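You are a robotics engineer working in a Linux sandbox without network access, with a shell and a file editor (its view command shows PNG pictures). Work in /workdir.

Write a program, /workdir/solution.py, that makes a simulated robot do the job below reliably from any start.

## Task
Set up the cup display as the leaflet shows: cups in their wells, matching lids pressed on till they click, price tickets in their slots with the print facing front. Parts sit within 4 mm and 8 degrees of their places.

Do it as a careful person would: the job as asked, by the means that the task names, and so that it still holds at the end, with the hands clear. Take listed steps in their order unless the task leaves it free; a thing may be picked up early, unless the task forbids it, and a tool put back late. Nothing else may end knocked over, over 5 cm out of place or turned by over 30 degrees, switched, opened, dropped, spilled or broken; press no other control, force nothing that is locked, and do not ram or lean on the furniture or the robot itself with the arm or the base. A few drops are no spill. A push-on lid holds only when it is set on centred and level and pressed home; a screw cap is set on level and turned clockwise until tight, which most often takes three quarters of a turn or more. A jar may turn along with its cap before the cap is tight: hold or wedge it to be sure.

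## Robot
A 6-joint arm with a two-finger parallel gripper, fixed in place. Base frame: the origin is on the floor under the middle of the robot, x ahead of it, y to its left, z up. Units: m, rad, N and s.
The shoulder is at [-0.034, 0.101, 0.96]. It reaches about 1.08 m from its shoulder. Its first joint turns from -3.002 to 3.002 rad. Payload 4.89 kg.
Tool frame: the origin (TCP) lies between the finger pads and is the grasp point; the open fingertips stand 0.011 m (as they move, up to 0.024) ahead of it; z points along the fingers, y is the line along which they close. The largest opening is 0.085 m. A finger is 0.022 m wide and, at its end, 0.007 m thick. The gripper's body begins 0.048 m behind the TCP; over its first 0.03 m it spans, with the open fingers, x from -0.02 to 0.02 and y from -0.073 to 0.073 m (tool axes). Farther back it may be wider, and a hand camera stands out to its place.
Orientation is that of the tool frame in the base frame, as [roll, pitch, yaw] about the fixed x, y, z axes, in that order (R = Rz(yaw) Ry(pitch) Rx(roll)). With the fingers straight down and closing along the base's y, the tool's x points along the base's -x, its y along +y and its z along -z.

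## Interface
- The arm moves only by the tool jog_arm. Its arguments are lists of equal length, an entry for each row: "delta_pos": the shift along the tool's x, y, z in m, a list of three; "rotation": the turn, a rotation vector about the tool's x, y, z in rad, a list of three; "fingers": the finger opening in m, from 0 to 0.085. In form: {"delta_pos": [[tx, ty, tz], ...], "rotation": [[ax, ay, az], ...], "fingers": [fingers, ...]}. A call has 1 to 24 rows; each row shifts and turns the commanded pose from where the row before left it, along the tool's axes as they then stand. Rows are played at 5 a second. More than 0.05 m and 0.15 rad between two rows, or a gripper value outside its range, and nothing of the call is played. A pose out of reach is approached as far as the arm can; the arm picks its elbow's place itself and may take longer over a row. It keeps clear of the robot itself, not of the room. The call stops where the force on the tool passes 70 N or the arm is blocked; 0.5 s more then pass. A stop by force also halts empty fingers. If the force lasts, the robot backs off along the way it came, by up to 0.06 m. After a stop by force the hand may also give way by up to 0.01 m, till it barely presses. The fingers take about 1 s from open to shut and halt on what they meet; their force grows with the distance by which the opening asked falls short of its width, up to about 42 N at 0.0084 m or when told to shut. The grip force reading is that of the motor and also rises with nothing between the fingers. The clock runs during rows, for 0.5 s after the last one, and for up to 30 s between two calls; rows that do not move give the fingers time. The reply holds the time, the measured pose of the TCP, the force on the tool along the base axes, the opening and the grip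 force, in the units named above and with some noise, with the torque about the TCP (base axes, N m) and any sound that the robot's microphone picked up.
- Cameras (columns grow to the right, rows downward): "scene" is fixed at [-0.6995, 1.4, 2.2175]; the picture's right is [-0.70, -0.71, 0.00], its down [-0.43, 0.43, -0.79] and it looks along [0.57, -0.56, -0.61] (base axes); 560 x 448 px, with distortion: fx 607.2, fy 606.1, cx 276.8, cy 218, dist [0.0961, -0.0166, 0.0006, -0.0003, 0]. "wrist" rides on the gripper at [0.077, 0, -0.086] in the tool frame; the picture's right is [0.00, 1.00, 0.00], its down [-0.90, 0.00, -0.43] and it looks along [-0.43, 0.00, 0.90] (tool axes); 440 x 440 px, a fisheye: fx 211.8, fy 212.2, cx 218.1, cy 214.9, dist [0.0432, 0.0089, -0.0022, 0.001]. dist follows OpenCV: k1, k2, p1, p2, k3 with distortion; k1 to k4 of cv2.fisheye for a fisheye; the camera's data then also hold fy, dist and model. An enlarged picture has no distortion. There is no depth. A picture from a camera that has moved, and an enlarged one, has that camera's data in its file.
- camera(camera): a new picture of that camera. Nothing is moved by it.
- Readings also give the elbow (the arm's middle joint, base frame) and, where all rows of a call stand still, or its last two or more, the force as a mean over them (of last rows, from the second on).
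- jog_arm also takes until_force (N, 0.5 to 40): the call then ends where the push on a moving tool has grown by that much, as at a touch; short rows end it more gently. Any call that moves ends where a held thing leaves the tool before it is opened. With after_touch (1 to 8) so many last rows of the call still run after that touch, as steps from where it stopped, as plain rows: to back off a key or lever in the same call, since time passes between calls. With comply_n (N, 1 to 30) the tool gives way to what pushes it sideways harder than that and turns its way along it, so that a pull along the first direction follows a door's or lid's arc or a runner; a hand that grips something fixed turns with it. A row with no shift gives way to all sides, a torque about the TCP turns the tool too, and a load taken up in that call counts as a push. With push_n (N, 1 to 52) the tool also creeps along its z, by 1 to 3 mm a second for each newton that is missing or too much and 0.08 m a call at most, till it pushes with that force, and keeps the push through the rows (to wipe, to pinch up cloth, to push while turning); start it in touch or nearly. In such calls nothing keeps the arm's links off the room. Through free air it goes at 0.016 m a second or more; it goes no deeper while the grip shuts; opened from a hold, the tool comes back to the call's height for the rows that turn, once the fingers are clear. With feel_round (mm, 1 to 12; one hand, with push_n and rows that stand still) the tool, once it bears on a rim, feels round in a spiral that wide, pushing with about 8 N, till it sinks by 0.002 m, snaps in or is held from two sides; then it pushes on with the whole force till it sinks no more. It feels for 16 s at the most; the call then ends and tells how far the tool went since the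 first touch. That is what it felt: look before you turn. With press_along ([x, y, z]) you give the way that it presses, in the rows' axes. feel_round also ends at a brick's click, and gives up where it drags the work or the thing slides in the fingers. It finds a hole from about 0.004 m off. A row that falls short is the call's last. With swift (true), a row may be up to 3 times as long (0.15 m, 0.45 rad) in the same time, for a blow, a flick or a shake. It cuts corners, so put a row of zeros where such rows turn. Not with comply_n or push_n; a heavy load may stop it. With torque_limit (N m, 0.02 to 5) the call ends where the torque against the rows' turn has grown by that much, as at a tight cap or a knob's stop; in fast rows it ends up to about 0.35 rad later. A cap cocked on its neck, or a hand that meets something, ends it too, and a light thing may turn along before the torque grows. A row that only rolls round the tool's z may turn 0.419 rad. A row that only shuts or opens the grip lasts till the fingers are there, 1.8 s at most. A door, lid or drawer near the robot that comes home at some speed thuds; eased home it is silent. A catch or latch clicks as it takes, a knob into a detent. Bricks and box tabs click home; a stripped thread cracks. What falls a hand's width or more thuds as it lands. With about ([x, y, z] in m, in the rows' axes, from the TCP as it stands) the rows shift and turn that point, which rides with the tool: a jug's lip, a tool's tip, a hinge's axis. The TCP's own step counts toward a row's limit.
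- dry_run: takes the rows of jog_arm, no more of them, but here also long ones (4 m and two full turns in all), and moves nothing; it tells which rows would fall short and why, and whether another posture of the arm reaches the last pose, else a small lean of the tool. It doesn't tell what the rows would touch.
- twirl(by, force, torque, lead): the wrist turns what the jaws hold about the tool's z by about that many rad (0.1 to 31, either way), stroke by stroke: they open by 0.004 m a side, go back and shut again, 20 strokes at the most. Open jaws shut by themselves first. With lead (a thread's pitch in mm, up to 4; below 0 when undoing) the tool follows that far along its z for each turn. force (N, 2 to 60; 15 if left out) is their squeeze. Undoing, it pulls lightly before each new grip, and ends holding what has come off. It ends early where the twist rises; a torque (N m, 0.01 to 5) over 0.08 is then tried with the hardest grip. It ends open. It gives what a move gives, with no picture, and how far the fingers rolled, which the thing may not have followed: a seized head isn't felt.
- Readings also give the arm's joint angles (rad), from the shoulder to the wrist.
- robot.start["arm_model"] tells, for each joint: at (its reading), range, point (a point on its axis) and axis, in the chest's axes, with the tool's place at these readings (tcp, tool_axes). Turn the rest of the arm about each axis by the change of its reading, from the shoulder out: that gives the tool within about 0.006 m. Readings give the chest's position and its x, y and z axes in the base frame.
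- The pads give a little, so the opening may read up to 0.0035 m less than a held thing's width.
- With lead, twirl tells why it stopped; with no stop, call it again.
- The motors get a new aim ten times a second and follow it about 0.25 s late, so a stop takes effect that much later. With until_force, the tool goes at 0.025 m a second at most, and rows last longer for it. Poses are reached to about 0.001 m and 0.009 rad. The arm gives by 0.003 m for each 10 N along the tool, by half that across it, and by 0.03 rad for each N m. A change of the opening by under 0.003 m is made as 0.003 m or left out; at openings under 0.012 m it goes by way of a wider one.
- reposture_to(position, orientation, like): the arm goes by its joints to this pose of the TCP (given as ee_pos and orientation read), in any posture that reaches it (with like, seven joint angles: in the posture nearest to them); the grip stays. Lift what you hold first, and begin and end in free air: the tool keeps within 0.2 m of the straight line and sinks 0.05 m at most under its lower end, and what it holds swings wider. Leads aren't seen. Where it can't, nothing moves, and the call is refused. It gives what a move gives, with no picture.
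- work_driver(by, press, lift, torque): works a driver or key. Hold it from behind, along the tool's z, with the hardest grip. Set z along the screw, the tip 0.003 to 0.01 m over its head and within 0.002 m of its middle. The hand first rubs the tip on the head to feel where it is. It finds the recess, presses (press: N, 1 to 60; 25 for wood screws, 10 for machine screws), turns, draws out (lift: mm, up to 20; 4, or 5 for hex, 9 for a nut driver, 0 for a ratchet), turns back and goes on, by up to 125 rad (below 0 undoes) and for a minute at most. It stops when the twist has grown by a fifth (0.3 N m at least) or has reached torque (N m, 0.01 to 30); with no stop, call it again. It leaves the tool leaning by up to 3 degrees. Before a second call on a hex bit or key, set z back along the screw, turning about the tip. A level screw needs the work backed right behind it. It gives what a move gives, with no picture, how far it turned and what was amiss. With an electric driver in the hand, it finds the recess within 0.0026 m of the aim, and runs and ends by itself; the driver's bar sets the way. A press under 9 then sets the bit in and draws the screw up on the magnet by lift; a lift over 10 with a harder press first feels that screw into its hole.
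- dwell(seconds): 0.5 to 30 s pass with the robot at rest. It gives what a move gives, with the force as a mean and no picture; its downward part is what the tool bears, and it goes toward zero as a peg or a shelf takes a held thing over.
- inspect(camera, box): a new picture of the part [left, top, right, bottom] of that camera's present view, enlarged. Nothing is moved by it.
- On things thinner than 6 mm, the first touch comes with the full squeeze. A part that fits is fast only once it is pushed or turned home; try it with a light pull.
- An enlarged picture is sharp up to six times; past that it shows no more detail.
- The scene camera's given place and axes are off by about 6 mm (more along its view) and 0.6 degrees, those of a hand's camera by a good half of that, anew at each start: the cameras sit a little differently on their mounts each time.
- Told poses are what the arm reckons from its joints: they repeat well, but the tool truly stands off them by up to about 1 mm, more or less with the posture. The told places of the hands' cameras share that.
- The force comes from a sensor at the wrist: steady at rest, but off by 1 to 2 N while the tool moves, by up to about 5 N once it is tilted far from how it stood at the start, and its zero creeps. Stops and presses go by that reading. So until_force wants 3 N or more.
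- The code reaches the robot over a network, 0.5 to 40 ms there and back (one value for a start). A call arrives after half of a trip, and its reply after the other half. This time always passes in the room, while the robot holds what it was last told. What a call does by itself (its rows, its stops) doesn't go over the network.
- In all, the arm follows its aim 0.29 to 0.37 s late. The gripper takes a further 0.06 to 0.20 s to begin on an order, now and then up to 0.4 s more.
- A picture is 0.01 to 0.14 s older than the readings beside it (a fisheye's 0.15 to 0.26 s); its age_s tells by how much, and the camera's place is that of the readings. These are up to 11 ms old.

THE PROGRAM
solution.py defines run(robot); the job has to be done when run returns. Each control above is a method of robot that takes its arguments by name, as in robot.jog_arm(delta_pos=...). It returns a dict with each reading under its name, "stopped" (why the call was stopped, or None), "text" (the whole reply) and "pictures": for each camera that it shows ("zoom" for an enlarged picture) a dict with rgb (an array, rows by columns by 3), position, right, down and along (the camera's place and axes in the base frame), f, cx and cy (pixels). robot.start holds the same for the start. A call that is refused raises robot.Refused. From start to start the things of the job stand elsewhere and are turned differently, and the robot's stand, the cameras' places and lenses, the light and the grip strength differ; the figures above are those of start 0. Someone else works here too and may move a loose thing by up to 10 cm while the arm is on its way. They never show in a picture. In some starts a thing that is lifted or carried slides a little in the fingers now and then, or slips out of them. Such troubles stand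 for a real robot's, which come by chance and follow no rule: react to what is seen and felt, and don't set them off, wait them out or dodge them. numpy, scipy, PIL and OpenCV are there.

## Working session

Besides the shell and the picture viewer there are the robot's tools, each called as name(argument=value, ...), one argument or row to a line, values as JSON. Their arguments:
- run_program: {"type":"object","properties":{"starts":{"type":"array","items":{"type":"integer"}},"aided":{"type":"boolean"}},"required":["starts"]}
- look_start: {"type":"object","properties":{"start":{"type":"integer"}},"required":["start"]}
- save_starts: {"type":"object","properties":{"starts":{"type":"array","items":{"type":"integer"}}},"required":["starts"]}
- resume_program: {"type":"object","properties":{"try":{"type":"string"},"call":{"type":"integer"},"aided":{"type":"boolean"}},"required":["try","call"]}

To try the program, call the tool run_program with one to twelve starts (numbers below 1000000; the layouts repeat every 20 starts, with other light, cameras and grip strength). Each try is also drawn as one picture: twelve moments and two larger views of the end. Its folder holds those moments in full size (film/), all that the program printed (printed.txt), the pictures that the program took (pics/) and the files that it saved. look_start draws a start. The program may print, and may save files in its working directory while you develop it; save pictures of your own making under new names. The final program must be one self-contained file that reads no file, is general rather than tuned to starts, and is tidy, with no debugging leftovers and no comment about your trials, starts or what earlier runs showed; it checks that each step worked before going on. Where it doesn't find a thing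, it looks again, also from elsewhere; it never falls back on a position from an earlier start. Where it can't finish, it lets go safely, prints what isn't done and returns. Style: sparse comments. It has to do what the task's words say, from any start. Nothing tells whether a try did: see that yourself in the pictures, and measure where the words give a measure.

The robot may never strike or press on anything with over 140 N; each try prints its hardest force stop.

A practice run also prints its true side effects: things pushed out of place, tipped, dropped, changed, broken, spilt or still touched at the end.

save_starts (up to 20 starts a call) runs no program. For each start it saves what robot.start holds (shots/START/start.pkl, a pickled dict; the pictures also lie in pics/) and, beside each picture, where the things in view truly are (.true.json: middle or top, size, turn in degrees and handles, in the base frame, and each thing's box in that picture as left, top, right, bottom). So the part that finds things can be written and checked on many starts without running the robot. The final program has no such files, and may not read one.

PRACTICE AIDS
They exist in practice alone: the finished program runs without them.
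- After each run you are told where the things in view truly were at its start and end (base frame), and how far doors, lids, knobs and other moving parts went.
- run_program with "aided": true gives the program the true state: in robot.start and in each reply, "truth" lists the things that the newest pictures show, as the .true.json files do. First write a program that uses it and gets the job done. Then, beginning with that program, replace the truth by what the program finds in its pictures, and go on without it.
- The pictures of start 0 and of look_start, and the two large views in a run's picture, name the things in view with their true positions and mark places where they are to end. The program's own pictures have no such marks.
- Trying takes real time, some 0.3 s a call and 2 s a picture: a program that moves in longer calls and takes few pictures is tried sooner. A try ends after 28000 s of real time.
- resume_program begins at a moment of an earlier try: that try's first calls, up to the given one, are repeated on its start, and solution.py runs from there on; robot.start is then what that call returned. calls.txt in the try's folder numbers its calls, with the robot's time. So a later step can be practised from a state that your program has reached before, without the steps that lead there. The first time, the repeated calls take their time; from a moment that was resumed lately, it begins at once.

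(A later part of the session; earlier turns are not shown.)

View /workdir/tmp/v.png

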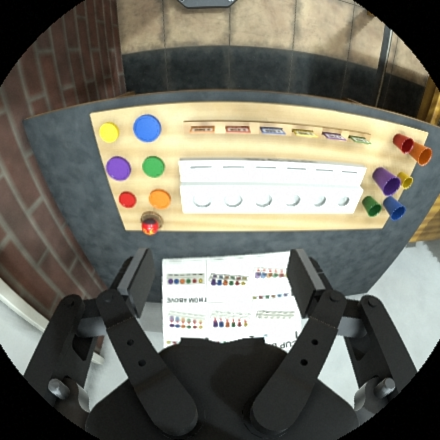

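```bash
cd /workdir && wc -l src/* && cat src/a_head.py && cat src/b_vision.py
```

```text
  191 src/a_head.py
  484 src/b_vision.py
  146 src/c_arm.py
  329 src/d_table.py
  280 src/e_scout.py
  310 src/f_job.py
  122 src/z_debug.py
 1862 total
"""Sets up the cup display: cups into their wells, lids onto the cups, price tickets into their slots."""
from collections import Counter
from contextlib import suppress
from dataclasses import dataclass, replace
from functools import lru_cache
from itertools import product

import cv2
import numpy as np
from scipy.ndimage import gaussian_filter1d
from scipy.optimize import least_squares
from scipy.spatial.transform import Rotation

# The leaflet's order, from left to right as seen from the front.
COLOURS = ("yellow", "red", "green", "orange", "blue", "purple")
HUES, WOOD_HUE = (48, 4, 125, 26, 220, 268), 36
LEAST_SATURATION = (0.60, 0.45, 0.28, 0.62, 0.40, 0.26)
LEAST_SUPPORT = {"cup": 0.5, "lid": 0.65, "ticket": 0.55}

CUP_HEIGHT = (0.0345, 0.0390, 0.0442, 0.0505, 0.0550, 0.0600)
CUP_RADIUS = (0.0185, 0.0200, 0.0220, 0.0240, 0.0255, 0.0270)
FOOT_SHARE, RIM_TUBE, RIM_WIDTH = 0.75, 0.001, 0.0012
LID_OVERHANG, LID_HEIGHT, LID_ABOVE_RIM = 0.0028, 0.009, 0.003
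TICKET = np.array([0.002, 0.044, 0.036])
RACK_TOP, RACK_FLOOR, RACK_HALF_WIDTH = 0.012, 0.002, 0.013

# Stand frame: origin on the board under the middle of the wells, x to the back, y to the left.
WELL_RADIUS = (0.0163, 0.0175, 0.0190, 0.0204, 0.0215, 0.0225)
PITCH, HALF_LENGTH = 0.06782, 0.2144
FRONT, SLOT_X, STEP_X, BACK = -0.0859, -0.0700, -0.0359, 0.0359
LOWER_TIER, UPPER_TIER = 0.015, 0.034
WELL_DEPTH, SLOT_DEPTH, SLOT_HALF_LENGTH = 0.012, 0.010, 0.0229
WORK_HALF_WIDTH = 0.545
USUAL_BOARD_HEIGHT, BOARD_THICKNESS = 0.732, 0.012

UP = np.array([0.0, 0.0, 1.0])
FINGERS_DOWN = np.diag([-1.0, 1.0, -1.0])
WIDE_OPEN, PAD_HALF_WIDTH = 0.085, 0.011
LEANS = (0, 0.1, 0.2, 0.3, 0.45, 0.6, 0.75, -0.1, -0.2, -0.3, -0.45, -0.6, -0.75, -0.9, -1.0)


class Trouble(Exception):
    """A step did not work."""


SETBACKS = (Trouble, ValueError, cv2.error)  # a picture that cannot be evaluated fails the step, too


def turn(vector):
    return Rotation.from_rotvec(vector).as_matrix()


def turn_vector(matrix):
    return Rotation.from_matrix(matrix).as_rotvec()


def unit(v):
    return v / (np.linalg.norm(v, axis=-1, keepdims=True) + 1e-12)


def wrap(angle):
    return (angle + np.pi) % (2 * np.pi) - np.pi


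def ring(radius, z, count=48):
    a = np.linspace(0, 2 * np.pi, count, endpoint=False)
    return np.stack([radius * np.cos(a), radius * np.sin(a), np.full(count, z)], 1)


def corners(xs, ys, zs):
    return np.array([[x, y, z] for x in xs for y in ys for z in zs])


def disc(width):
    return cv2.getStructuringElement(cv2.MORPH_ELLIPSE, (max(int(width), 1),) * 2)


def hand_axes(yaw, lean=0.0):
    """Fingers down, turned by yaw, and leaning so that they point away from the camera's side."""
    return turn(UP * yaw) @ turn([0, -lean, 0]) @ FINGERS_DOWN


@dataclass(frozen=True)
class Pose:
    p: np.ndarray
    R: np.ndarray

    def __call__(self, points):
        return np.asarray(points) @ self.R.T + self.p

    def __matmul__(self, other):
        return Pose(self(other.p), self.R @ other.R)

    @property
    def inverse(self):
        return Pose(-self.R.T @ self.p, self.R.T)

    @property
    def yaw(self):
        return np.arctan2(self.R[1, 0], self.R[0, 0])

    @property
    def tilt(self):
        return np.arccos(np.clip(self.R[2, 2], -1, 1))

    def shifted(self, shift):
        return Pose(self.p + shift, self.R)

    def nudged(self, twist):
        return Pose(self.p + twist[:3], turn(twist[3:]) @ self.R)

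    def twist_to(self, other):
        return np.r_[other.p - self.p, turn_vector(other.R @ self.R.T)]


def upright(p, yaw=0.0):
    return Pose(np.array(p, float), turn(UP * yaw))


def tip_reach(opening):
    """How far the fingertips stand ahead of the TCP."""
    return np.sqrt(0.0575 ** 2 - (opening / 2 - 0.0057) ** 2) - 0.0335


def hand_pieces(opening):
    """The hand as convex pieces in the tool frame."""
    tip, y = tip_reach(opening), opening / 2
    swing = 0.8 * (1 - np.clip(opening / WIDE_OPEN, 0, 1)) - 0.12
    knuckle_y, knuckle_z = 0.0376 + 0.0317 * np.cos(swing), -0.0835 + 0.0317 * np.sin(swing)
    profiles = [
        (0.0110, [(y, tip), (y + 0.007, tip), (y + 0.013, tip - 0.005), (y + 0.013, tip - 0.038), (y, tip - 0.038)]),
        (0.0135, [(y + 0.003, tip - 0.038), (y + 0.013, tip - 0.036), (y + 0.031, tip - 0.047),
                  (knuckle_y, knuckle_z), (knuckle_y - 0.014, knuckle_z - 0.006), (y + 0.003, tip - 0.05)]),
        (0.0195, [(y + 0.002, tip - 0.042), (y + 0.012, tip - 0.040), (0.019, -0.078), (0.007, -0.078)])]
    pieces = [np.array([[x, side * py, pz] for x in (-half, half) for py, pz in profile])
              for half, profile in profiles for side in (-1, 1)]
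    return pieces + [np.vstack([corners((-0.014, 0.014), (-0.03, 0.03), (-0.048,)), ring(0.038, -0.08, 12)])]


@lru_cache(maxsize=None)
def hand_cloud(millimetres):
    """Points all over the hand at this opening, its camera and the wrist, in the tool frame."""
    pieces = hand_pieces(millimetres / 1000) + [corners((0.058, 0.102), (-0.02, 0.02), (-0.074, -0.1))]
    points = [(piece[:, None] + piece[None]).reshape(-1, 3) / 2 if len(piece) <= 12 else piece for piece in pieces]
    body = ((0.045, -0.09), (0.042, -0.11), (0.042, -0.15), (0.045, -0.19), (0.06, -0.24))
    points += [ring(radius, z, 12) for radius, z in body]
    return np.unique(np.vstack(points).round(4), axis=0)


class Part:
    """A cup, lid or ticket. Its frame is at its middle with z up; a ticket's print faces -x.

    What is below its floor is hidden in a slot or well. Its home is where it was found at first.
    """

    def __init__(self, kind, index):
        self.kind, self.index = kind, index
        self.name = f"{COLOURS[index]} {kind}"
        self.pose = self.home = self.last_seen = self.in_hand = None
        self.floor = -np.inf
        self.placed = self.snapped = False
        if kind == "cup":
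            self.radius, self.height = CUP_RADIUS[index], CUP_HEIGHT[index]
            tube = [(self.radius - RIM_TUBE * (1 - np.cos(a)), self.height / 2 - RIM_TUBE * (1 - np.sin(a)))
                    for a in np.radians([-45, 0, 45, 90])]
            self.points = np.vstack([ring(FOOT_SHARE * self.radius, -self.height / 2)] + [ring(r, z) for r, z in tube])
        elif kind == "lid":
            self.radius, self.height = CUP_RADIUS[index] + LID_OVERHANG, LID_HEIGHT
            self.points = np.vstack([ring(self.radius, -LID_HEIGHT / 2), ring(self.radius, LID_HEIGHT / 2 - 0.001),
                                     ring(self.radius - 0.0005, LID_HEIGHT / 2)])
        else:
            self.radius, self.height = TICKET[1] / 2, TICKET[2]
            self.points = corners(*[(-s / 2, s / 2) for s in TICKET])

    def shape(self, pose):
        """Its points at this pose, as far as they show."""
        return np.maximum(pose(self.points), [-np.inf, -np.inf, self.floor])

    def stands_on_edge(self, pose):
        return self.kind == "ticket" and pose.R[2, 2] > 0.8

    def resting(self, point, axes):
        """Its pose when it is turned like this and set down on the point."""
        return Pose(point - UP * (self.points @ axes[2]).min(), axes)

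    def forget(self):
        if self.pose is not None:
            self.last_seen = self.pose.p
        self.pose, self.placed = None, False


class View:
    """A picture with its camera. The mount is the correction of the camera's told pose."""

    def __init__(self, picture, mount=np.zeros(6), hand=None, opening=WIDE_OPEN, white=np.ones(3)):
        self.picture, self.hand, self.opening, self.white = picture, hand, opening, white
        self.rgb = np.asarray(picture["rgb"])[..., :3].astype(np.float32)
        self.size = np.array(self.rgb.shape[1::-1])
        self.focal = np.array([picture["f"], picture.get("fy", picture["f"])])
        self.centre = np.array([picture["cx"], picture["cy"]]) - 0.5
        axes = Rotation.from_matrix(np.stack([picture[k] for k in ("right", "down", "along")], 1)).as_matrix()
        self.told = Pose(np.array(picture["position"], float), axes)
        self.remount(mount)
        self._labels = self._hand_mask = None

    def remount(self, mount):
        self.camera = self.told @ Pose(mount[:3], turn(mount[3:]))

    def project(self, points):
        return self.project_local((np.asarray(points) - self.camera.p) @ self.camera.R)

    def project_local(self, q):
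        k = self.picture.get("dist")
        if self.picture.get("model") == "fisheye":
            angle = np.arctan2(np.linalg.norm(q[..., :2], axis=-1), q[..., 2])[..., None]
            xy = unit(q[..., :2]) * angle * (1 + sum(c * angle ** (2 * i + 2) for i, c in enumerate(k)))
        else:
            xy = q[..., :2] / np.maximum(q[..., 2:], 1e-3)
            if k is not None:
                r2 = (xy ** 2).sum(-1, keepdims=True)
                xy = xy * (1 + k[0] * r2 + k[1] * r2 ** 2)
        return xy * self.focal + self.centre

    def ray(self, pixels):
        xy = (np.asarray(pixels) - self.centre) / self.focal
        return np.concatenate([xy, np.ones(xy.shape[:-1] + (1,))], -1) @ self.camera.R.T

    def on_level(self, pixels, z):
        ray = self.ray(pixels)
        return self.camera.p + ray * (z - self.camera.p[2]) / np.minimum(ray[..., 2:], -1e-3)

    def scale(self, point):
        """Pixels per metre at this point."""
        return self.focal[0] / max((point - self.camera.p) @ self.camera.R[:, 2], 0.02)

    def inside(self, pixels, border=2):
        return ((pixels >= border) & (pixels <= self.size - 1 - border)).all(-1)

    def sample(self, image, pixels):
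        if not len(pixels):
            return np.zeros(pixels.shape[:-1] + image.shape[2:], image.dtype)
        grid = np.clip(pixels, -1e4, 1e4).astype(np.float32)
        grid = grid[:, None] if grid.ndim == 2 else grid
        values = cv2.remap(image, grid, None, cv2.INTER_LINEAR, borderMode=cv2.BORDER_REPLICATE)
        return values.reshape(pixels.shape[:-1] + image.shape[2:])

    def silhouette(self, *solids, grow=0):
        mask = np.zeros(self.rgb.shape[:2], np.uint8)
        for points in solids:
            pixels = np.clip(self.project(points), -2e4, 2e4)
            cv2.fillConvexPoly(mask, cv2.convexHull(np.round(pixels * 8).astype(np.int32)), 1, shift=3)
        return cv2.dilate(mask, np.ones((2 * grow + 1,) * 2, np.uint8)) if grow else mask

    @property
    def hand_mask(self):
        if self._hand_mask is None:
            pieces = [] if self.hand is None else [self.hand(piece) for piece in hand_pieces(self.opening)]
            self._hand_mask = self.silhouette(*pieces, grow=int(self.focal[0] * 0.005) + 1)
        return self._hand_mask

    @property
    def labels(self):
        """For each pixel the index of its colour, or -1 for wood, white, grey and black."""
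        if self._labels is None:
            balanced = cv2.GaussianBlur(self.rgb, (0, 0), 0.8) / np.float32(255 * self.white)
            hue, saturation, value = cv2.split(cv2.cvtColor(balanced, cv2.COLOR_RGB2HSV))
            saturation = saturation * value / (value + 0.01)

            def distance(shade, low, high):
                angle = np.radians(hue - shade)
                along = saturation * np.cos(angle)
                return np.hypot(saturation * np.sin(angle), along - np.clip(along, low, high))

            distances = [distance(WOOD_HUE, -0.05, 0.56)]
            distances += [distance(shade, low, 1) for shade, low in zip(HUES, LEAST_SATURATION)]
            self._labels = np.where(value > 0.07, np.argmin(distances, 0) - 1, -1)
        return self._labels

    def blobs(self, mask, scale):
        """The patches of a mask, each filled out to its convex hull."""
        mask = mask.astype(np.uint8)
        count, patches = cv2.connectedComponents(cv2.dilate(mask, disc(scale * 0.002 + 2)))
        areas = np.bincount(patches[mask > 0], minlength=count)
        large = np.flatnonzero(areas > 30e-6 * scale ** 2)
        hulls = [cv2.convexHull(cv2.findNonZero(mask * (patches == i))) for i in large]
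        return [cv2.fillConvexPoly(np.zeros_like(mask), hull, 1) for hull in hulls]

    def edges(self, pixels, normals, reach, rising=None):
        """Offset and strength of the best edge along each normal: a change of colour, or a rise in a given image."""
        steps = np.arange(-reach - 2, reach + 2.01, 0.5)
        line = pixels[:, None] + steps[:, None] * normals[:, None]
        across = normals[:, None, ::-1] * [1, -1]
        image = self.rgb if rising is None else np.ascontiguousarray(rising, np.float32)
        profile = sum(self.sample(image, line + k * across) for k in (-1.5, 0, 1.5)) / 3
        slope = 2 * gaussian_filter1d(profile, 1.6, axis=1, order=1)[:, 3:-3]
        if rising is None:
            slope = np.linalg.norm(slope - 0.6 * slope.mean(2, keepdims=True), axis=2)
        middle = slope[:, 1:-1]
        peaks = np.where((middle >= slope[:, :-2]) & (middle > slope[:, 2:]), middle, 0)
        steps, rows = steps[4:-4], np.arange(len(pixels))
        best = (peaks / (1 + (steps / reach) ** 2)).argmax(1)
        a, b, c = (slope[rows, best + i] for i in range(3))
        return steps[best] + 0.25 * np.clip((a - c) / np.minimum(a - 2 * b + c, -1e-6), -1, 1), peaks[rows, best]


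def outline(view, part, pose, hidden=None, count=160):
    """Visible points of a part's outline, in its own frame, with their pixels and outward normals."""
    points = part.shape(pose)
    sunk = points[:, 2] <= part.floor
    pixels = view.project(points)
    order = cv2.convexHull(pixels.astype(np.float32), returnPoints=False)[:, 0]
    start, end = order, np.roll(order, -1)
    sides = pixels[end] - pixels[start]
    lengths = np.linalg.norm(sides, axis=1) + 1e-9
    travelled = (np.arange(count) + 0.5) / count * lengths.sum()
    side = np.minimum(np.searchsorted(np.cumsum(lengths), travelled), len(order) - 1)
    share = 1 - (np.cumsum(lengths)[side] - travelled) / lengths[side]
    world = points[start[side]] + share[:, None] * (points[end[side]] - points[start[side]])
    normals = unit(sides[side][:, ::-1] * [1, -1])
    at = view.project(world)
    normals *= np.sign(((at - pixels.mean(0)) * normals).sum(1, keepdims=True))
    seen = view.inside(at, 4) & ~(sunk[start[side]] & sunk[end[side]])
    seen &= view.sample(view.hand_mask if hidden is None else hidden, at) == 0
    return pose.inverse(world[seen]), at[seen], normals[seen]


def box_edges(view, part, pose, hidden=None):
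    """Like outline, for all of a ticket's edges that face the camera."""
    half, eye = TICKET / 2, pose.inverse(view.camera.p)
    points, directions = [], []
    for axis in range(3):
        u, v = (axis + 1) % 3, (axis + 2) % 3
        for a, b in ((-1, -1), (-1, 1), (1, -1), (1, 1)):
            if a * eye[u] > half[u] + 0.004 * (u == 0) or b * eye[v] > half[v] + 0.004 * (v == 0):
< truncated lines 344-408 >
...d])
                total += len(at)
        if total < 20 or sum(map(len, offsets)) < 8:
            return Fit(pose, 0.0, 0.0)
        rows, offsets, twist = np.vstack(rows), np.concatenate(offsets), np.zeros(6)
        for width in np.geomspace(reach, reach / 4, 6):
            weights = 0.5 / (1 + ((offsets - rows @ twist) / width) ** 2) ** 2
            twist = np.linalg.solve((rows.T * weights) @ rows + basis.T @ basis,
                                    (rows.T * weights) @ offsets + basis.T @ basis @ pose.twist_to(prior))
        pose = pose.nudged(twist)
        support, shown = (abs(offsets - rows @ twist) < 1).sum() / total, total / 160 / len(views)
    return Fit(pose, support, shown)


def fit_part(part, pose, *arguments, **options):
    """The best of several fits. A standing ticket, whose edges lie close, is tried from several places."""
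    best = fit_outline(part, pose, *arguments, **options, by_colour=True)
    for shift, angle in product((0, -0.002, 0.002), (0, -0.06, 0.06)) if part.stands_on_edge(pose) else [(0, 0)]:
        if best.support < 0.92:
            fit = fit_outline(part, pose @ upright([shift, 0, 0], angle), *arguments, **options)
            best = max(best, fit, key=lambda fit: fit.support)
    return best


def support_of(part, pose, views, hidden):
    """The share of the part's edges that the views bear out, when each view may be off by a little."""
    spread = [0.0007] * 3 + [0.002] * 3
    return np.mean([fit_outline(part, pose, [view], spread, hidden=[mask], reaches=(4, 2.5, 2)).support
                    for view, mask in zip(views, hidden)])


def colour_of(part):
    return cv2.cvtColor(np.float32([[[HUES[part.index], 1, 1]]]), cv2.COLOR_HSV2RGB)[0, 0]


DIRECTIONS = ring(1, 0, 32)[:, :2]


def extent(pixels):
    """How far a set of pixels reaches in each direction."""
    return (pixels @ DIRECTIONS.T).max(-2)


def blob_extent(blob):
    return extent(cv2.convexHull(cv2.findNonZero(blob))[:, 0].astype(float)) + 0.3


def misfit(view, part, poses, reach):
    """For each pose, how badly the part's silhouette matches a blob's extent."""
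    points = np.stack([part.shape(pose)[::1 if part.kind == "ticket" else 2] for pose in poses])
    excess = (reach - extent(view.project(points))) / view.scale(poses[0].p) * 1000
    return np.log1p(abs(excess) * np.where(excess > 0, 1.0, 0.5)).mean(1)


def centred_on(view, part, pose, reach):
    """The pose shifted at its height until its silhouette lies on a blob's extent."""
    for width in (1.0, 0.01, 0.003, 0.002):
        excess = reach - extent(view.project(part.shape(pose)))
        weights = 1 / (1 + (np.minimum(excess, 0) / (width * view.scale(pose.p))) ** 2)
        shift = np.linalg.lstsq(DIRECTIONS * weights[:, None], excess * weights, rcond=None)[0]
        pose = Pose(view.on_level(view.project(pose.p) + shift, pose.p[2]), pose.R)
    return pose


def blob_middle(blob):
    return np.array(cv2.minEnclosingCircle(cv2.findNonZero(blob))[0])


def triangulate(views, pixels):
    """The point nearest to the rays through these pixels, and by how much they miss it."""
    rays = [unit(view.ray(pixel)) for view, pixel in zip(views, pixels)]
    across = np.vstack([np.eye(3) - np.outer(ray, ray) for ray in rays])
    eyes = np.concatenate([a @ view.camera.p for a, view in zip(np.split(across, len(views)), views)])
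    point = np.linalg.lstsq(across, eyes, rcond=None)[0]
    return point, np.linalg.norm(across @ point - eyes)


def likely_poses(part, views, blobs, middle, count=6):
    """Distinct poses near the middle in which the part would cast these blobs, whichever way it lies."""
    turns = Rotation.random(4000 if part.kind == "ticket" else 1200, random_state=0).as_matrix()
    local = part.points[::1 if part.kind == "ticket" else 3]
    reaches = [blob_extent(blob) for blob in blobs]
    slopes = [DIRECTIONS @ (view.project(middle + 1e-3 * np.eye(3)) - view.project(middle)).T * 1e3 for view in views]
    slope = np.vstack([s / view.scale(middle) for s, view in zip(slopes, views)])
    places = np.tile(middle, (len(turns), 1))
    for width in (1.0, 0.004, 0.002, 0.002):
        points = np.maximum(local @ turns.transpose(0, 2, 1) + places[:, None], [-np.inf, -np.inf, part.floor])
        excess = np.hstack([(reach - extent(view.project(points))) / view.scale(middle)
                            for view, reach in zip(views, reaches)])
        weighted = slope.T * (1 / (1 + (np.minimum(excess, 0) / width) ** 2))[:, None]
        places = places + np.linalg.solve(weighted @ slope, weighted @ excess[..., None])[..., 0]
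    costs = np.log1p(abs(excess) * np.where(excess > 0, 1000, 500)).mean(1)
    poses = []
    for i in np.argsort(costs)[:150]:
        likeness = [abs(np.diag(pose.R.T @ turns[i])).min() if part.kind == "ticket" else pose.R[:, 2] @ turns[i][:, 2]
                    for pose in poses]
        if len(poses) < count and max(likeness, default=0) < 0.97:
            poses.append(Pose(places[i], turns[i]))
    return poses


def coloured(view, part, pose, hidden=None):
    """Whether most of the part's outline has the part's colour just inside."""
    _, at, normals = outline(view, part, pose, hidden)
    inset = (0.001 if part.kind == "ticket" else 0.0025) * view.scale(pose.p)
    inside = np.round(at - normals * inset).astype(int).clip(0, view.size - 1)
    return len(at) > 10 and (view.labels[inside[:, 1], inside[:, 0]] == part.index).mean() > 0.5


def levelled(part, pose, level):
    """A pose in which the part all but lies flat, or stands on its foot, is made exactly so."""
    axis = pose.R[:, 0 if part.kind == "ticket" else 2]
    if abs(axis[2]) < np.cos(0.11):
        return pose
    axes = turn(np.cross(axis, UP * np.sign(axis[2]))) @ pose.R
    rest = part.resting(np.r_[pose.p[:2], level], axes)
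    return rest if abs(rest.p[2] - pose.p[2]) < 0.003 else Pose(pose.p, axes)


def read_print(part, pose, views, upright_only=False):
    """Of a ticket's four like poses the one that fits its print, whose label is on its upper half."""
    poses = [pose @ Pose(np.zeros(3), np.diag(signs)) for signs in ((1, 1, 1), (1, -1, -1), (-1, -1, 1), (-1, 1, -1))]
    label = corners([-TICKET[0] / 2], np.linspace(-0.016, 0.016, 15), np.linspace(0.002, 0.007, 4))

    def score(pose):
        shares = [(view.sample((view.labels != part.index).astype(np.uint8), view.project(pose(label))) > 0).mean()
                  for view in views if unit(pose.inverse(view.camera.p))[0] < -0.12]
        return (min(shares) if shares else 0.5) + 0.02 * (pose.R[0, 0] + pose.R[2, 2])

    return max(poses[::2] if upright_only else poses, key=score)


def read_lid(part, pose, views):
    """Of a lid's two like poses the one that fits its looks: its top has a dark groove, its hollow side a light rim."""
    over = Pose(np.zeros(3), np.diag([1.0, -1.0, -1.0]))
    insets = np.array([0.8, 1.4, 2.6, 3.2, 3.8, 5, 5.6, 7]) / 1000
    rings = np.stack([ring(part.radius - inset, LID_HEIGHT / 2) for inset in insets])

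    def top_shows(view, pose):
        at = view.project(pose(rings))
        shown = view.inside(at) & (view.sample((view.labels == part.index).astype(np.uint8), at) > 0)
        light = np.log(view.sample(view.rgb, at).max(2) + 5)[:, shown.all(0)]
        rim, groove = light[:2].max(0) - light[2:4].mean(0), light[[4, 7]].mean(0) - light[5:7].min(0)
        return np.clip(groove - rim, -0.15, 0.15).sum()

    heights = [unit(pose.inverse(view.camera.p))[2] for view in views]
    score = sum(height ** 3 * top_shows(view, pose if height > 0 else pose @ over)
                for view, height in zip(views, heights))
    return pose if score > 0 else pose @ over


def right_way_round(part, pose, views):
    return pose if part.kind == "cup" else (read_lid if part.kind == "lid" else read_print)(part, pose, views)


def ticket_shift(view, pose):
    """How far a ticket that is seen edge-on in the fingers stands from this pose, in its own axes; or None."""
    eye = pose.inverse(view.camera.p)
    end = np.sign(eye[1]) * TICKET[1] / 2
    across, heights = np.linspace(-0.005, 0.005, 101), np.arange(0.015, -0.05, -0.0002)
    patch = view.sample(view.rgb, view.project(pose(corners(across, [end], heights))).reshape(len(across), -1, 2))
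    tint = np.log(gaussian_filter1d(patch, 1.5, axis=1) + 15)
    tint -= tint.mean(2, keepdims=True)
    tint -= np.median(tint[[0, -1]], axis=(0, 1))
    middle = 10 + np.convolve(np.linalg.norm(tint[:, :120].mean(1), axis=1), np.ones(21), "valid").argmax()
    strip = tint[middle - 4:middle + 5].mean(0)
    own = np.median(strip[:75], axis=0)
    beyond = np.flatnonzero(strip @ own < 0.45 * own @ own)
    if np.linalg.norm(own) < 0.08 or not len(beyond) or beyond[0] < 20:
        return None
    along = eye[1] + (end - eye[1]) * (eye[2] + TICKET[2] / 2) / (eye[2] - heights[beyond[0]]) - end
    return np.array([across[middle], along, 0])


def row_y(index):
    return (2.5 - index) * PITCH


def stand_edges(eye, wells):
    """Points on the stand's clear edges for a camera at eye, with normals toward their whiter side (stand frame)."""
    groups = [(ring(WELL_RADIUS[i], UPPER_TIER, 36) + [0, row_y(i), 0], ring(1, 0, 36)) for i in wells]
    along = np.linspace(-0.97, 0.97, 70) * HALF_LENGTH
    if eye[0] > FRONT + 0.002:
        groups.append((corners([FRONT], along, [LOWER_TIER]), [1, 0, 0]))
    if eye[0] < BACK - 0.002:
        groups.append((corners([BACK], along, [UPPER_TIER]), [-1, 0, 0]))
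    for side in (-1, 1):
        if side * eye[1] < HALF_LENGTH - 0.002:
            groups.append((corners(np.linspace(-0.03, 0.03, 12), [side * HALF_LENGTH], [UPPER_TIER]), [0, -side, 0]))
            groups.append((corners(np.linspace(-0.08, -0.05, 8), [side * HALF_LENGTH], [LOWER_TIER]), [0, -side, 0]))
        ends = [row_y(i) + side * SLOT_HALF_LENGTH for i in range(6)]
        groups.append((corners([SLOT_X - 0.0004, SLOT_X + 0.0004], ends, [LOWER_TIER]), [0, side, 0]))
    return (np.vstack([points for points, _ in groups]),
            np.vstack([np.broadcast_to(normals, points.shape) for points, normals in groups]))


def match_stand(view, stand, reach, wells, hidden):
    """The stand's edge points in view, where the picture has their edges, the normals, and which were found."""
    local, outward = stand_edges(stand.inverse(view.camera.p), wells)
    at = view.project(stand(local))
    normals = unit(view.project(stand(local + 1e-4 * np.cross(UP, outward))) - at)[:, ::-1] * [1, -1]
    normals *= np.sign(((view.project(stand(local + 1e-4 * outward)) - at) * normals).sum(1, keepdims=True))
    seen = view.inside(at, 6) & (view.sample(hidden, at) == 0)
    if not seen.any():
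        return local[seen], at[seen], normals[seen], np.zeros(0, bool)
    offset, strength = view.edges(at[seen], normals[seen], reach, view.rgb[..., 2])
    return local[seen], at[seen] + offset[:, None] * normals[seen], normals[seen], strength > 2


def slide_stand(view, stand, wells, hidden):
    """The stand's pose as this one view alone has it, up to some centimetres from the guess."""
    local, outward = stand_edges(stand.inverse(view.camera.p), wells)
    offsets = np.linspace(-0.027, 0.027, 37)
    shifts = corners(offsets, offsets, [0])
    blue = cv2.GaussianBlur(view.rgb[..., 2], (0, 0), 2)
    dark, light = (view.project(stand(local + side * outward) + shifts[:, None]) for side in (-0.0012, 0.0012))
    seen = view.inside(dark) & (view.sample(hidden, dark) == 0)
    scores = (np.clip(view.sample(blue, light) - view.sample(blue, dark), -5, 15) * seen).sum(1)
    return fit_stand([view], stand.shifted(shifts[scores.argmax()]), np.zeros(6), (9, 5), False, wells, [hidden])[0]


def fit_stand(views, stand, mount, reaches, calibrate, wells, hidden, leads=None):
    """The stand's pose, the camera's mount and the share of the stand's edges that the views bear out."""
    spread = np.r_[0.05, 0.05, 0.02, 0.001, 0.001, 0.2, [0.003] * 3, [0.006] * 3]
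    x = np.zeros(12 if calibrate else 6)

    def errors(x):
        for view in views if calibrate else ():
            view.remount(mount + x[6:])
        pose = stand.nudged(x[:6])
        return np.concatenate([((view.project(pose(local[found])) - at[found]) * normals[found]).sum(1)
                               for view, (local, at, normals, found) in zip(views, matches)])

    for reach in reaches:
        poses = leads or [stand.nudged(x[:6])] * len(views)
        matches = [match_stand(view, pose, reach, wells, mask) for view, pose, mask in zip(views, poses, hidden)]
        x = least_squares(lambda x: np.r_[errors(x), 0.3 * x / spread[:len(x)]], x, f_scale=reach / 4,
                          loss="soft_l1" if leads else "cauchy", x_scale=spread[:len(x)], max_nfev=25).x
        leads = None
    support = (abs(errors(x)) < 0.8).sum() / max(sum(len(match[0]) for match in matches), 60)
    return stand.nudged(x[:6]), mount + x[6:] if calibrate else mount, support


def white_of(views, stand):
    """The colour that the white stand has in these views, with a mean of one."""
    top = stand(corners((FRONT + 0.005, BACK - 0.005), (-HALF_LENGTH + 0.01, HALF_LENGTH - 0.01), [UPPER_TIER - 0.008]))
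    pixels = np.vstack([view.rgb[(view.silhouette(top) > view.hand_mask)] for view in views])
    pixels = pixels[(pixels.max(1) < 245) & (pixels.min(1) > 70)]
    return np.median(pixels / pixels.mean(1, keepdims=True), axis=0) if len(pixels) else np.ones(3)


def find_white_oblong(view, board, wells):
    """Finds the stand as a white oblong in a wide picture; gives its pose, or None."""
    cell = 0.002
    grid = np.stack(np.meshgrid(np.arange(0.1, 1.25, cell), np.arange(-0.85, 0.85, cell), [board + 0.026],
                                indexing="ij"), -1)[:, :, 0]
    pixels = view.project(grid)
    _, saturation, value = cv2.split(cv2.cvtColor(view.sample(view.rgb, pixels) / 255, cv2.COLOR_RGB2HSV))
    best, best_support = None, 0.4
    for limit in (0.17, 0.10, 0.24):
        white = ((saturation < limit) & (value > 0.35) & view.inside(pixels)).astype(np.uint8)
        white = cv2.morphologyEx(white, cv2.MORPH_OPEN, np.ones((3, 3), np.uint8))
        for contour in cv2.findContours(white, cv2.RETR_LIST, cv2.CHAIN_APPROX_SIMPLE)[0]:
            box = grid[0, 0, :2] + cv2.boxPoints(cv2.minAreaRect(contour))[:, ::-1] * cell
            short, long = sorted((box[1] - box[0], box[2] - box[1]), key=np.linalg.norm)
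            if not (0.36 < np.linalg.norm(long) < 0.52 and 0.09 < np.linalg.norm(short) < 0.18):
                continue
            for back in (unit(short), -unit(short)):
                guess = upright([*(box.mean(0) - back * (FRONT + BACK) / 2), board], np.arctan2(back[1], back[0]))
                pose, _, support = fit_stand([view], guess, np.zeros(6), (6, 4, 2, 2), False, wells, [view.hand_mask])
                if support > best_support:
                    best, best_support = pose, support
        if best_support > 0.7:
            break
    return best
```

```bash
cd /workdir && cat src/e_scout.py && cat runs/028_start82/log.txt | head -50
```

```text
class Scout:
    """Takes the hand's camera about and keeps what is known of the table up to date."""

    def __init__(self, table):
        self.table, self.arm = table, table.arm
        self.lens = View(self.arm.reply["pictures"]["wrist"])
        self.told_camera = self.arm.pose.inverse @ self.lens.told
        self.mount, self.white = np.zeros(6), np.ones(3)

    @property
    def camera_in_hand(self):
        return self.told_camera @ Pose(self.mount[:3], turn(self.mount[3:]))

    def view_of(self, picture):
        return View(picture, self.mount, self.arm.pose, self.arm.opening, self.white)

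    def zoom(self, point, half):
        """An enlarged picture that reaches this far round the point."""
        local = (self.arm.pose @ self.camera_in_hand).inverse(point)
        reach = np.arctan(half / np.linalg.norm(local)) * self.lens.focal[0] * 1.05
        middle = np.clip(self.lens.project_local(local), reach, self.lens.size - reach)
        box = np.clip(np.r_[middle - reach, middle + reach], 0, np.tile(self.lens.size, 2))
        reply = self.arm.call("inspect", camera="wrist", box=[int(round(v)) for v in box])
        return self.view_of(reply["pictures"]["zoom"])

    def look(self, point, half, askew, distance, slant, lean):
        """Looks at the point from about this heading, distance and slant, as near as reach and room allow."""
        yaw = self.table.facing + askew
        outward = wrap(np.arctan2(point[1], point[0]) - yaw)
        changes = product((0, 0.25, 0.5, 1), (0, 0.15, -0.15, 0.3, -0.3), (0, 0.03, 0.06, 0.12))
        for share, tilt, farther in sorted(changes, key=lambda c: c[0] * abs(outward) + abs(c[1]) + 5 * c[2]):
            axes = hand_axes(yaw + share * outward, lean + tilt)
            sight = hand_axes(yaw + share * outward, slant + tilt)[:, 2]
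            hand = Pose(point - sight * (distance + farther) - axes @ self.camera_in_hand.p, axes)
            if self.table.allows(hand) and self.table.safe_height(hand, hand, WIDE_OPEN) < hand.p[2]:
                self.table.travel(hand, WIDE_OPEN)
                return self.zoom(point, half)
        raise Trouble("there is no place to look from")

    def overview(self, x, y, askew=0.0):
        slant, lean = (0.15, 0.0) if askew else (0.5, 0.25)
        return self.look(self.table.origin([x, y, 0]), 0.2, askew, 0.33, slant, lean)

    def in_front(self, view, skip=None):
        """The known parts that stand before the camera."""
        return [part for part in self.table.parts if part is not skip and part.pose is not None
                and (part.pose.p - view.camera.p) @ view.camera.R[:, 2] > 0.05]

    def cover(self, view, skip=None, point=None):
        """Where the hand and the known parts stand in the picture; with a point, only what is before it."""
        table = self.table
        depth = np.inf if point is None else np.linalg.norm(point - view.camera.p)
        solids = [part.pose(part.points) for part in self.in_front(view, skip)
                  if np.linalg.norm(part.pose.p - view.camera.p) < depth
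                  and not (skip and skip.kind == "lid" and part is table.cups[skip.index])]
        if point is not None:
            solids += [block.solid(table.board) for block in table.fixtures() if block.screens(point, view.camera.p)]
        return view.hand_mask | view.silhouette(*solids, grow=4)

    # The stand

    def spot_stand(self):
        """Finds the stand roughly, in a wide picture from one place after another."""
        table = self.table
        for x, y in ((0.60, 0.05), (0.66, 0.3), (0.66, -0.2), (0.45, 0.05), (0.45, 0.4), (0.45, -0.35)):
            table.travel(Pose(np.array([x, y, table.board + 0.34]), hand_axes(0, 0.25)), WIDE_OPEN)
            view = self.view_of(self.arm.call("camera", camera="wrist")["pictures"]["wrist"])
            stand = find_white_oblong(view, table.board, table.empty_wells)
            if stand is not None:
                return stand
        raise Trouble("the stand was not found")

    def measure_stand(self, calibrate):
        """Fits the stand, and the camera's mount if asked, to four close views; says whether that worked."""
        table, views, hidden = self.table, [], []
        for y, side, lean in ((0.1, 1, 0.3), (-0.08, 1, 0.0), (-0.1, -1, 0.3), (0.08, -1, 0.0)):
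            slant = lean + (0.05 if table.held else 0.3)
            views.append(self.look(table.stand([-0.02, y, UPPER_TIER]), 0.11, side * np.pi / 2, 0.24, slant, lean))
            if table.held:
                table.held.pose = self.arm.pose @ table.held.in_hand
            hidden.append(self.cover(views[-1]))
        views.append(self.overview(-0.06, 0))
        hidden.append(self.cover(views[-1]))
        wells = table.empty_wells
        leads = [slide_stand(view, table.stand, wells, mask) for view, mask in zip(views, hidden)]
        reaches = (6, 9, 5, 3, 2)
        stand, mount, support = fit_stand(views, table.stand, self.mount, reaches, calibrate, wells, hidden, leads)
        if support < 0.6:
            return False
        table.move_stand(stand)
        if calibrate:
            self.mount, self.white = mount, white_of(views, stand)
        return True

    def find_stand(self, calibrate=False):
        if self.table.stand is not None and self.measure_stand(calibrate):
            return
        for _ in range(2):
            self.table.move_stand(self.spot_stand())
            if self.measure_stand(calibrate):
                return
        raise Trouble("the stand could not be measured")

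    def sees_stand(self, view):
        """Whether the view bears out that the stand is where it was."""
        stand = self.table.stand
        local, at, normals, found = match_stand(view, stand, 5, self.table.empty_wells, self.cover(view))
        if len(local) < 12:
            return True
        errors = abs(((view.project(stand(local)) - at) * normals).sum(1)) / view.scale(stand(local.mean(0)))
        return (found & (errors < 0.0008)).mean() > 0.4

    # The parts

    def survey(self):
        self.find_stand(calibrate=True)
        views = [self.overview(-0.06, -0.32)]
        views += [self.look(self.table.origin([-0.15, y, 0.02]), 0.11, 0, 0.25, 0.7, 0.3) for y in (-0.13, 0, 0.13)]
        views.append(self.overview(-0.06, 0.32))
        for part in self.table.parts:
            self.recognise(part, views)
        for view in views:
            self.note_clutter(view)

    def board_scale(self, view):
        return view.scale(view.on_level(view.size / 2, self.table.board))

    def unexplained(self, view, parts):
        """The pixels on which none of these parts lies."""
        solids = [part.pose(part.points) for part in parts]
        return view.silhouette(*solids, grow=int(self.board_scale(view) * 0.003) + 1) == 0

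    def strays(self, view, part):
        """The blobs of the part's colour that no other known part accounts for."""
        alike = [other for other in self.in_front(view, part)
                 if abs(wrap(np.radians(HUES[other.index] - HUES[part.index]))) < 0.9]
        return view.blobs((view.labels == part.index) & self.unexplained(view, alike), self.board_scale(view))

    def note_clutter(self, view):
        """Coloured things that are no known part become obstacles, until they are seen anew or prove to be a part."""
        table, scale = self.table, self.board_scale(view)
        known = [part.pose.p for part in table.parts if part.pose is not None]
        table.clutter = [block for block in table.clutter if all(block.distance(point) > 0 for point in known)
                         and not view.inside(view.project(block.pose.p), block.radius * view.scale(block.pose.p))]
        mask = ((view.labels >= 0) & self.unexplained(view, self.in_front(view))).astype(np.uint8)
        for blob in view.blobs(cv2.morphologyEx(mask, cv2.MORPH_OPEN, disc(scale * 0.01)), scale):
            points = view.on_level(cv2.findNonZero(blob)[:, 0].astype(float), table.board + 0.03)
            centre, radius = cv2.minEnclosingCircle(points[:, :2].astype(np.float32))
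            middle = np.r_[centre, table.board + 0.03]
            if 0.012 < radius < 0.06 and not table.on_stand(middle):
                table.clutter.append(Block(upright(middle), (0, 0), radius + 0.008, table.board + 0.062, True))

    def recognise(self, part, views):
        """Looks among the stray blobs for the part standing upright on the board or in the rack."""
        table = self.table
        in_rack = part.kind == "ticket"
        part.floor = table.board + RACK_TOP if in_rack else -np.inf
        height = table.board + part.height / 2 + RACK_FLOOR * in_rack
        yaws = table.facing + np.radians(np.arange(-90, 90, 10)) if in_rack else [0]
        best, best_score = None, 0.5
        for view in views:
            for blob in self.strays(view, part):
                reach, middle = blob_extent(blob), view.on_level(blob_middle(blob), height)
                poses = [centred_on(view, part, upright(middle, yaw), reach) for yaw in yaws]
                costs = misfit(view, part, poses, reach)
                if costs.min() > 1.3 or table.on_stand(middle):
                    continue
                pixels = np.clip(0.003 * view.scale(middle), 3, 10)
                fit = fit_part(part, poses[costs.argmin()], [view], (0.005, 0.005, 0.0004, 0.002, 0.002, 0.1),
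                               reaches=(pixels, pixels * 0.7, 2.5, 2, 2))
                score = fit.support + 0.35 - 0.7 * misfit(view, part, [fit.pose], reach)[0]
                if score > best_score and fit.shown > 0.25 and coloured(view, part, fit.pose):
                    best, best_score = (fit.pose, view), score
        if best is None:
            return False
        part.pose = read_print(part, best[0], [best[1]], upright_only=True) if in_rack else best[0]
        part.home = part.home or part.pose
        return True

    def locate(self, part, point, centred=False):
        """Looks closely from three sides for the part near the point, however it lies."""
        table = self.table
        views = [self.look(point, 0.07, askew, 0.24, 0.55, 0.2) for askew in (1.3, 0, -1.3)]
        place = table.place_of(part)
        guesses = [place] if np.linalg.norm(place.p - point) < 0.04 else []
        if self.recognise(part, views):
            if support_of(part, part.pose, views, [self.cover(view, part, part.pose.p) for view in views]) > 0.8:
                part.pose = right_way_round(part, part.pose, views)
                return True
            guesses.append(part.pose)
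            part.forget()
        blobs = [min(self.strays(view, part), default=None,
                     key=lambda blob: np.linalg.norm(blob_middle(blob) - view.project(point))) for view in views]
        seeing = [view for view, blob in zip(views, blobs) if blob is not None]
        blobs = [blob for blob in blobs if blob is not None]
        middle, miss = triangulate(seeing, [blob_middle(blob) for blob in blobs]) if len(blobs) > 1 else (point, np.inf)
        level = table.level_at(middle)
        part.floor = level if level > table.board else -np.inf
        if miss < 0.025 and abs(middle[2] - table.board - 0.04) < 0.07:
            if not centred and np.linalg.norm(middle - point) > 0.04:
                return self.locate(part, middle, centred=True)
            guesses += likely_poses(part, seeing, blobs, middle)
        hidden = [self.cover(view, part, middle) for view in views]
        poses = [fit_part(part, guess, views, [0.005] * 3 + [0.2] * 3, hidden=hidden, reaches=(12, 8, 5, 3, 2, 2)).pose
                 for guess in guesses]
        best_support = LEAST_SUPPORT[part.kind]
        for pose in poses:
            below_board = table.board - pose(part.points)[:, 2].min()
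            shows_colour = any(coloured(view, part, pose, mask) for view, mask in zip(views, hidden))
            if below_board < BOARD_THICKNESS + 0.003 and shows_colour:
                support = support_of(part, pose, views, hidden) - 0.15 * (below_board > 0.003)
                if support > best_support:
                    part.pose, best_support = levelled(part, right_way_round(part, pose, views), level), support
        return part.pose is not None

    def search(self, part):
        """Looks for a part whose place is not known: round where it was last seen, then all over the table."""
        table = self.table
        place = table.place_of(part).p
        last = place if part.last_seen is None else part.last_seen
        if part.last_seen is not None and np.linalg.norm(last - place) < 0.04 and self.locate(part, place):
            return
        near = table.origin.inverse(last)[:2]
        spots = sorted(product((-0.12, 0.1), (-0.38, -0.13, 0.13, 0.38)), key=lambda spot: np.linalg.norm(spot - near))
        tried = []
        for spot, askew in [(near, 0), (near, -np.pi / 2), *product(spots, [0]), *product(spots, [-np.pi / 2])]:
            with suppress(Trouble):
                view = self.overview(*spot, askew)
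                points = [view.on_level(blob_middle(blob), table.board + 0.015) for blob in self.strays(view, part)]
                for point in sorted(points, key=lambda point: np.linalg.norm(point - last))[:3]:
                    if sum(np.linalg.norm(point - other) < 0.03 for other in tried) < 2:
                        tried.append(point)
                        if self.locate(part, point):
                            self.note_clutter(view)
                            return
        raise Trouble("it was not found")

    def confirm(self, part, trusted):
        """Measures a resting part from where the hand is; says whether it is there."""
        view = self.zoom(part.pose.p, 0.045 if part.kind == "ticket" else 0.075)
        for attempt in range(2):
            spread, axes = (0.004, 0.004, 0.003 if part.kind == "ticket" else 0.0004, 0.001, 0.001, 0.05), np.eye(3)
            if part.stands_on_edge(part.pose):
                spread, axes = (0.004, 0.004, 0.0004, 0.003, 0.05, 0.05), part.pose.R
            fit = fit_part(part, part.pose, [view], spread, axes, hidden=[self.cover(view, part, part.pose.p)],
                           reaches=(9, 6, 4, 2.5, 2))
            if fit.support > (LEAST_SUPPORT[part.kind] if trusted or coloured(view, part, fit.pose) else 0.85):
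                part.pose = fit.pose
                if part.kind != "ticket":
                    self.note_clutter(view)
                return True
            if trusted:
                return True
            if attempt or part.kind == "ticket" or not self.recognise(part, [view]):
                return False

    def front_view(self, y, half):
        return self.look(self.table.stand([-0.05, y, 0.035]), half, 0, 0.15 + half, 0.85, 0.45)

    def seated(self, part, view):
        """Whether the view shows the part in its place."""
        table = self.table
        place = table.place_of(part)
        part.floor = table.level_at(place.p)
        ticket = part.kind == "ticket"
        spread = (0.001, 0.003, 0.003, 0.1, 0.03, 0.02) if ticket else (0.002, 0.002, 0.001, 0.02, 0.02, 0.002)
        fit = fit_outline(part, place, [view], spread, place.R, hidden=[self.cover(view, part, place.p)],
                          reaches=(10, 7, 4, 2.5, 2), by_colour=ticket)
        pose = read_print(part, fit.pose, [view]) if ticket else fit.pose
        if fit.support > LEAST_SUPPORT[part.kind] and coloured(view, part, pose) and table.in_place(part, pose):
            part.pose = pose
            return True
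        return False

    def leans(self, ticket, view):
        """Whether the top of a ticket that was seen in its slot stands too far to the front or back."""
        tops = np.array([pose(UP * ticket.height / 2) for pose in (ticket.pose, self.table.place_of(ticket))])
        return np.ptp(view.project(tops)[:, 1]) > 0.0015 * view.scale(tops[0])


>> Stopped: there is no place to look from
  [2 2s] in_the_open DETOUR [ 600.08   50.18 1072.  ] [  0.4 165.5   0.1]
  [2 2s] in_the_open DETOUR [ 1112.74 -1054.9    869.46] [  0. 180.   0.]
   ! dry 2 would fall short: row 16, 17, 18, 19, 20, 21, 22, 23 (row 16: joint 3 at its end (1 is at the shoulder); short by 0.035 m and 0.017 rad; no clear posture reaches the last pose from here)
>> Stopped: the way is out of the arm's reach
>> Not done: yellow cup, red cup, green cup, orange cup, blue cup, purple cup, yellow lid, red lid, green lid, orange lid, blue lid, purple lid, yellow ticket, red ticket, green ticket, orange ticket, blue ticket, purple ticket
cpu 0.7 s
```

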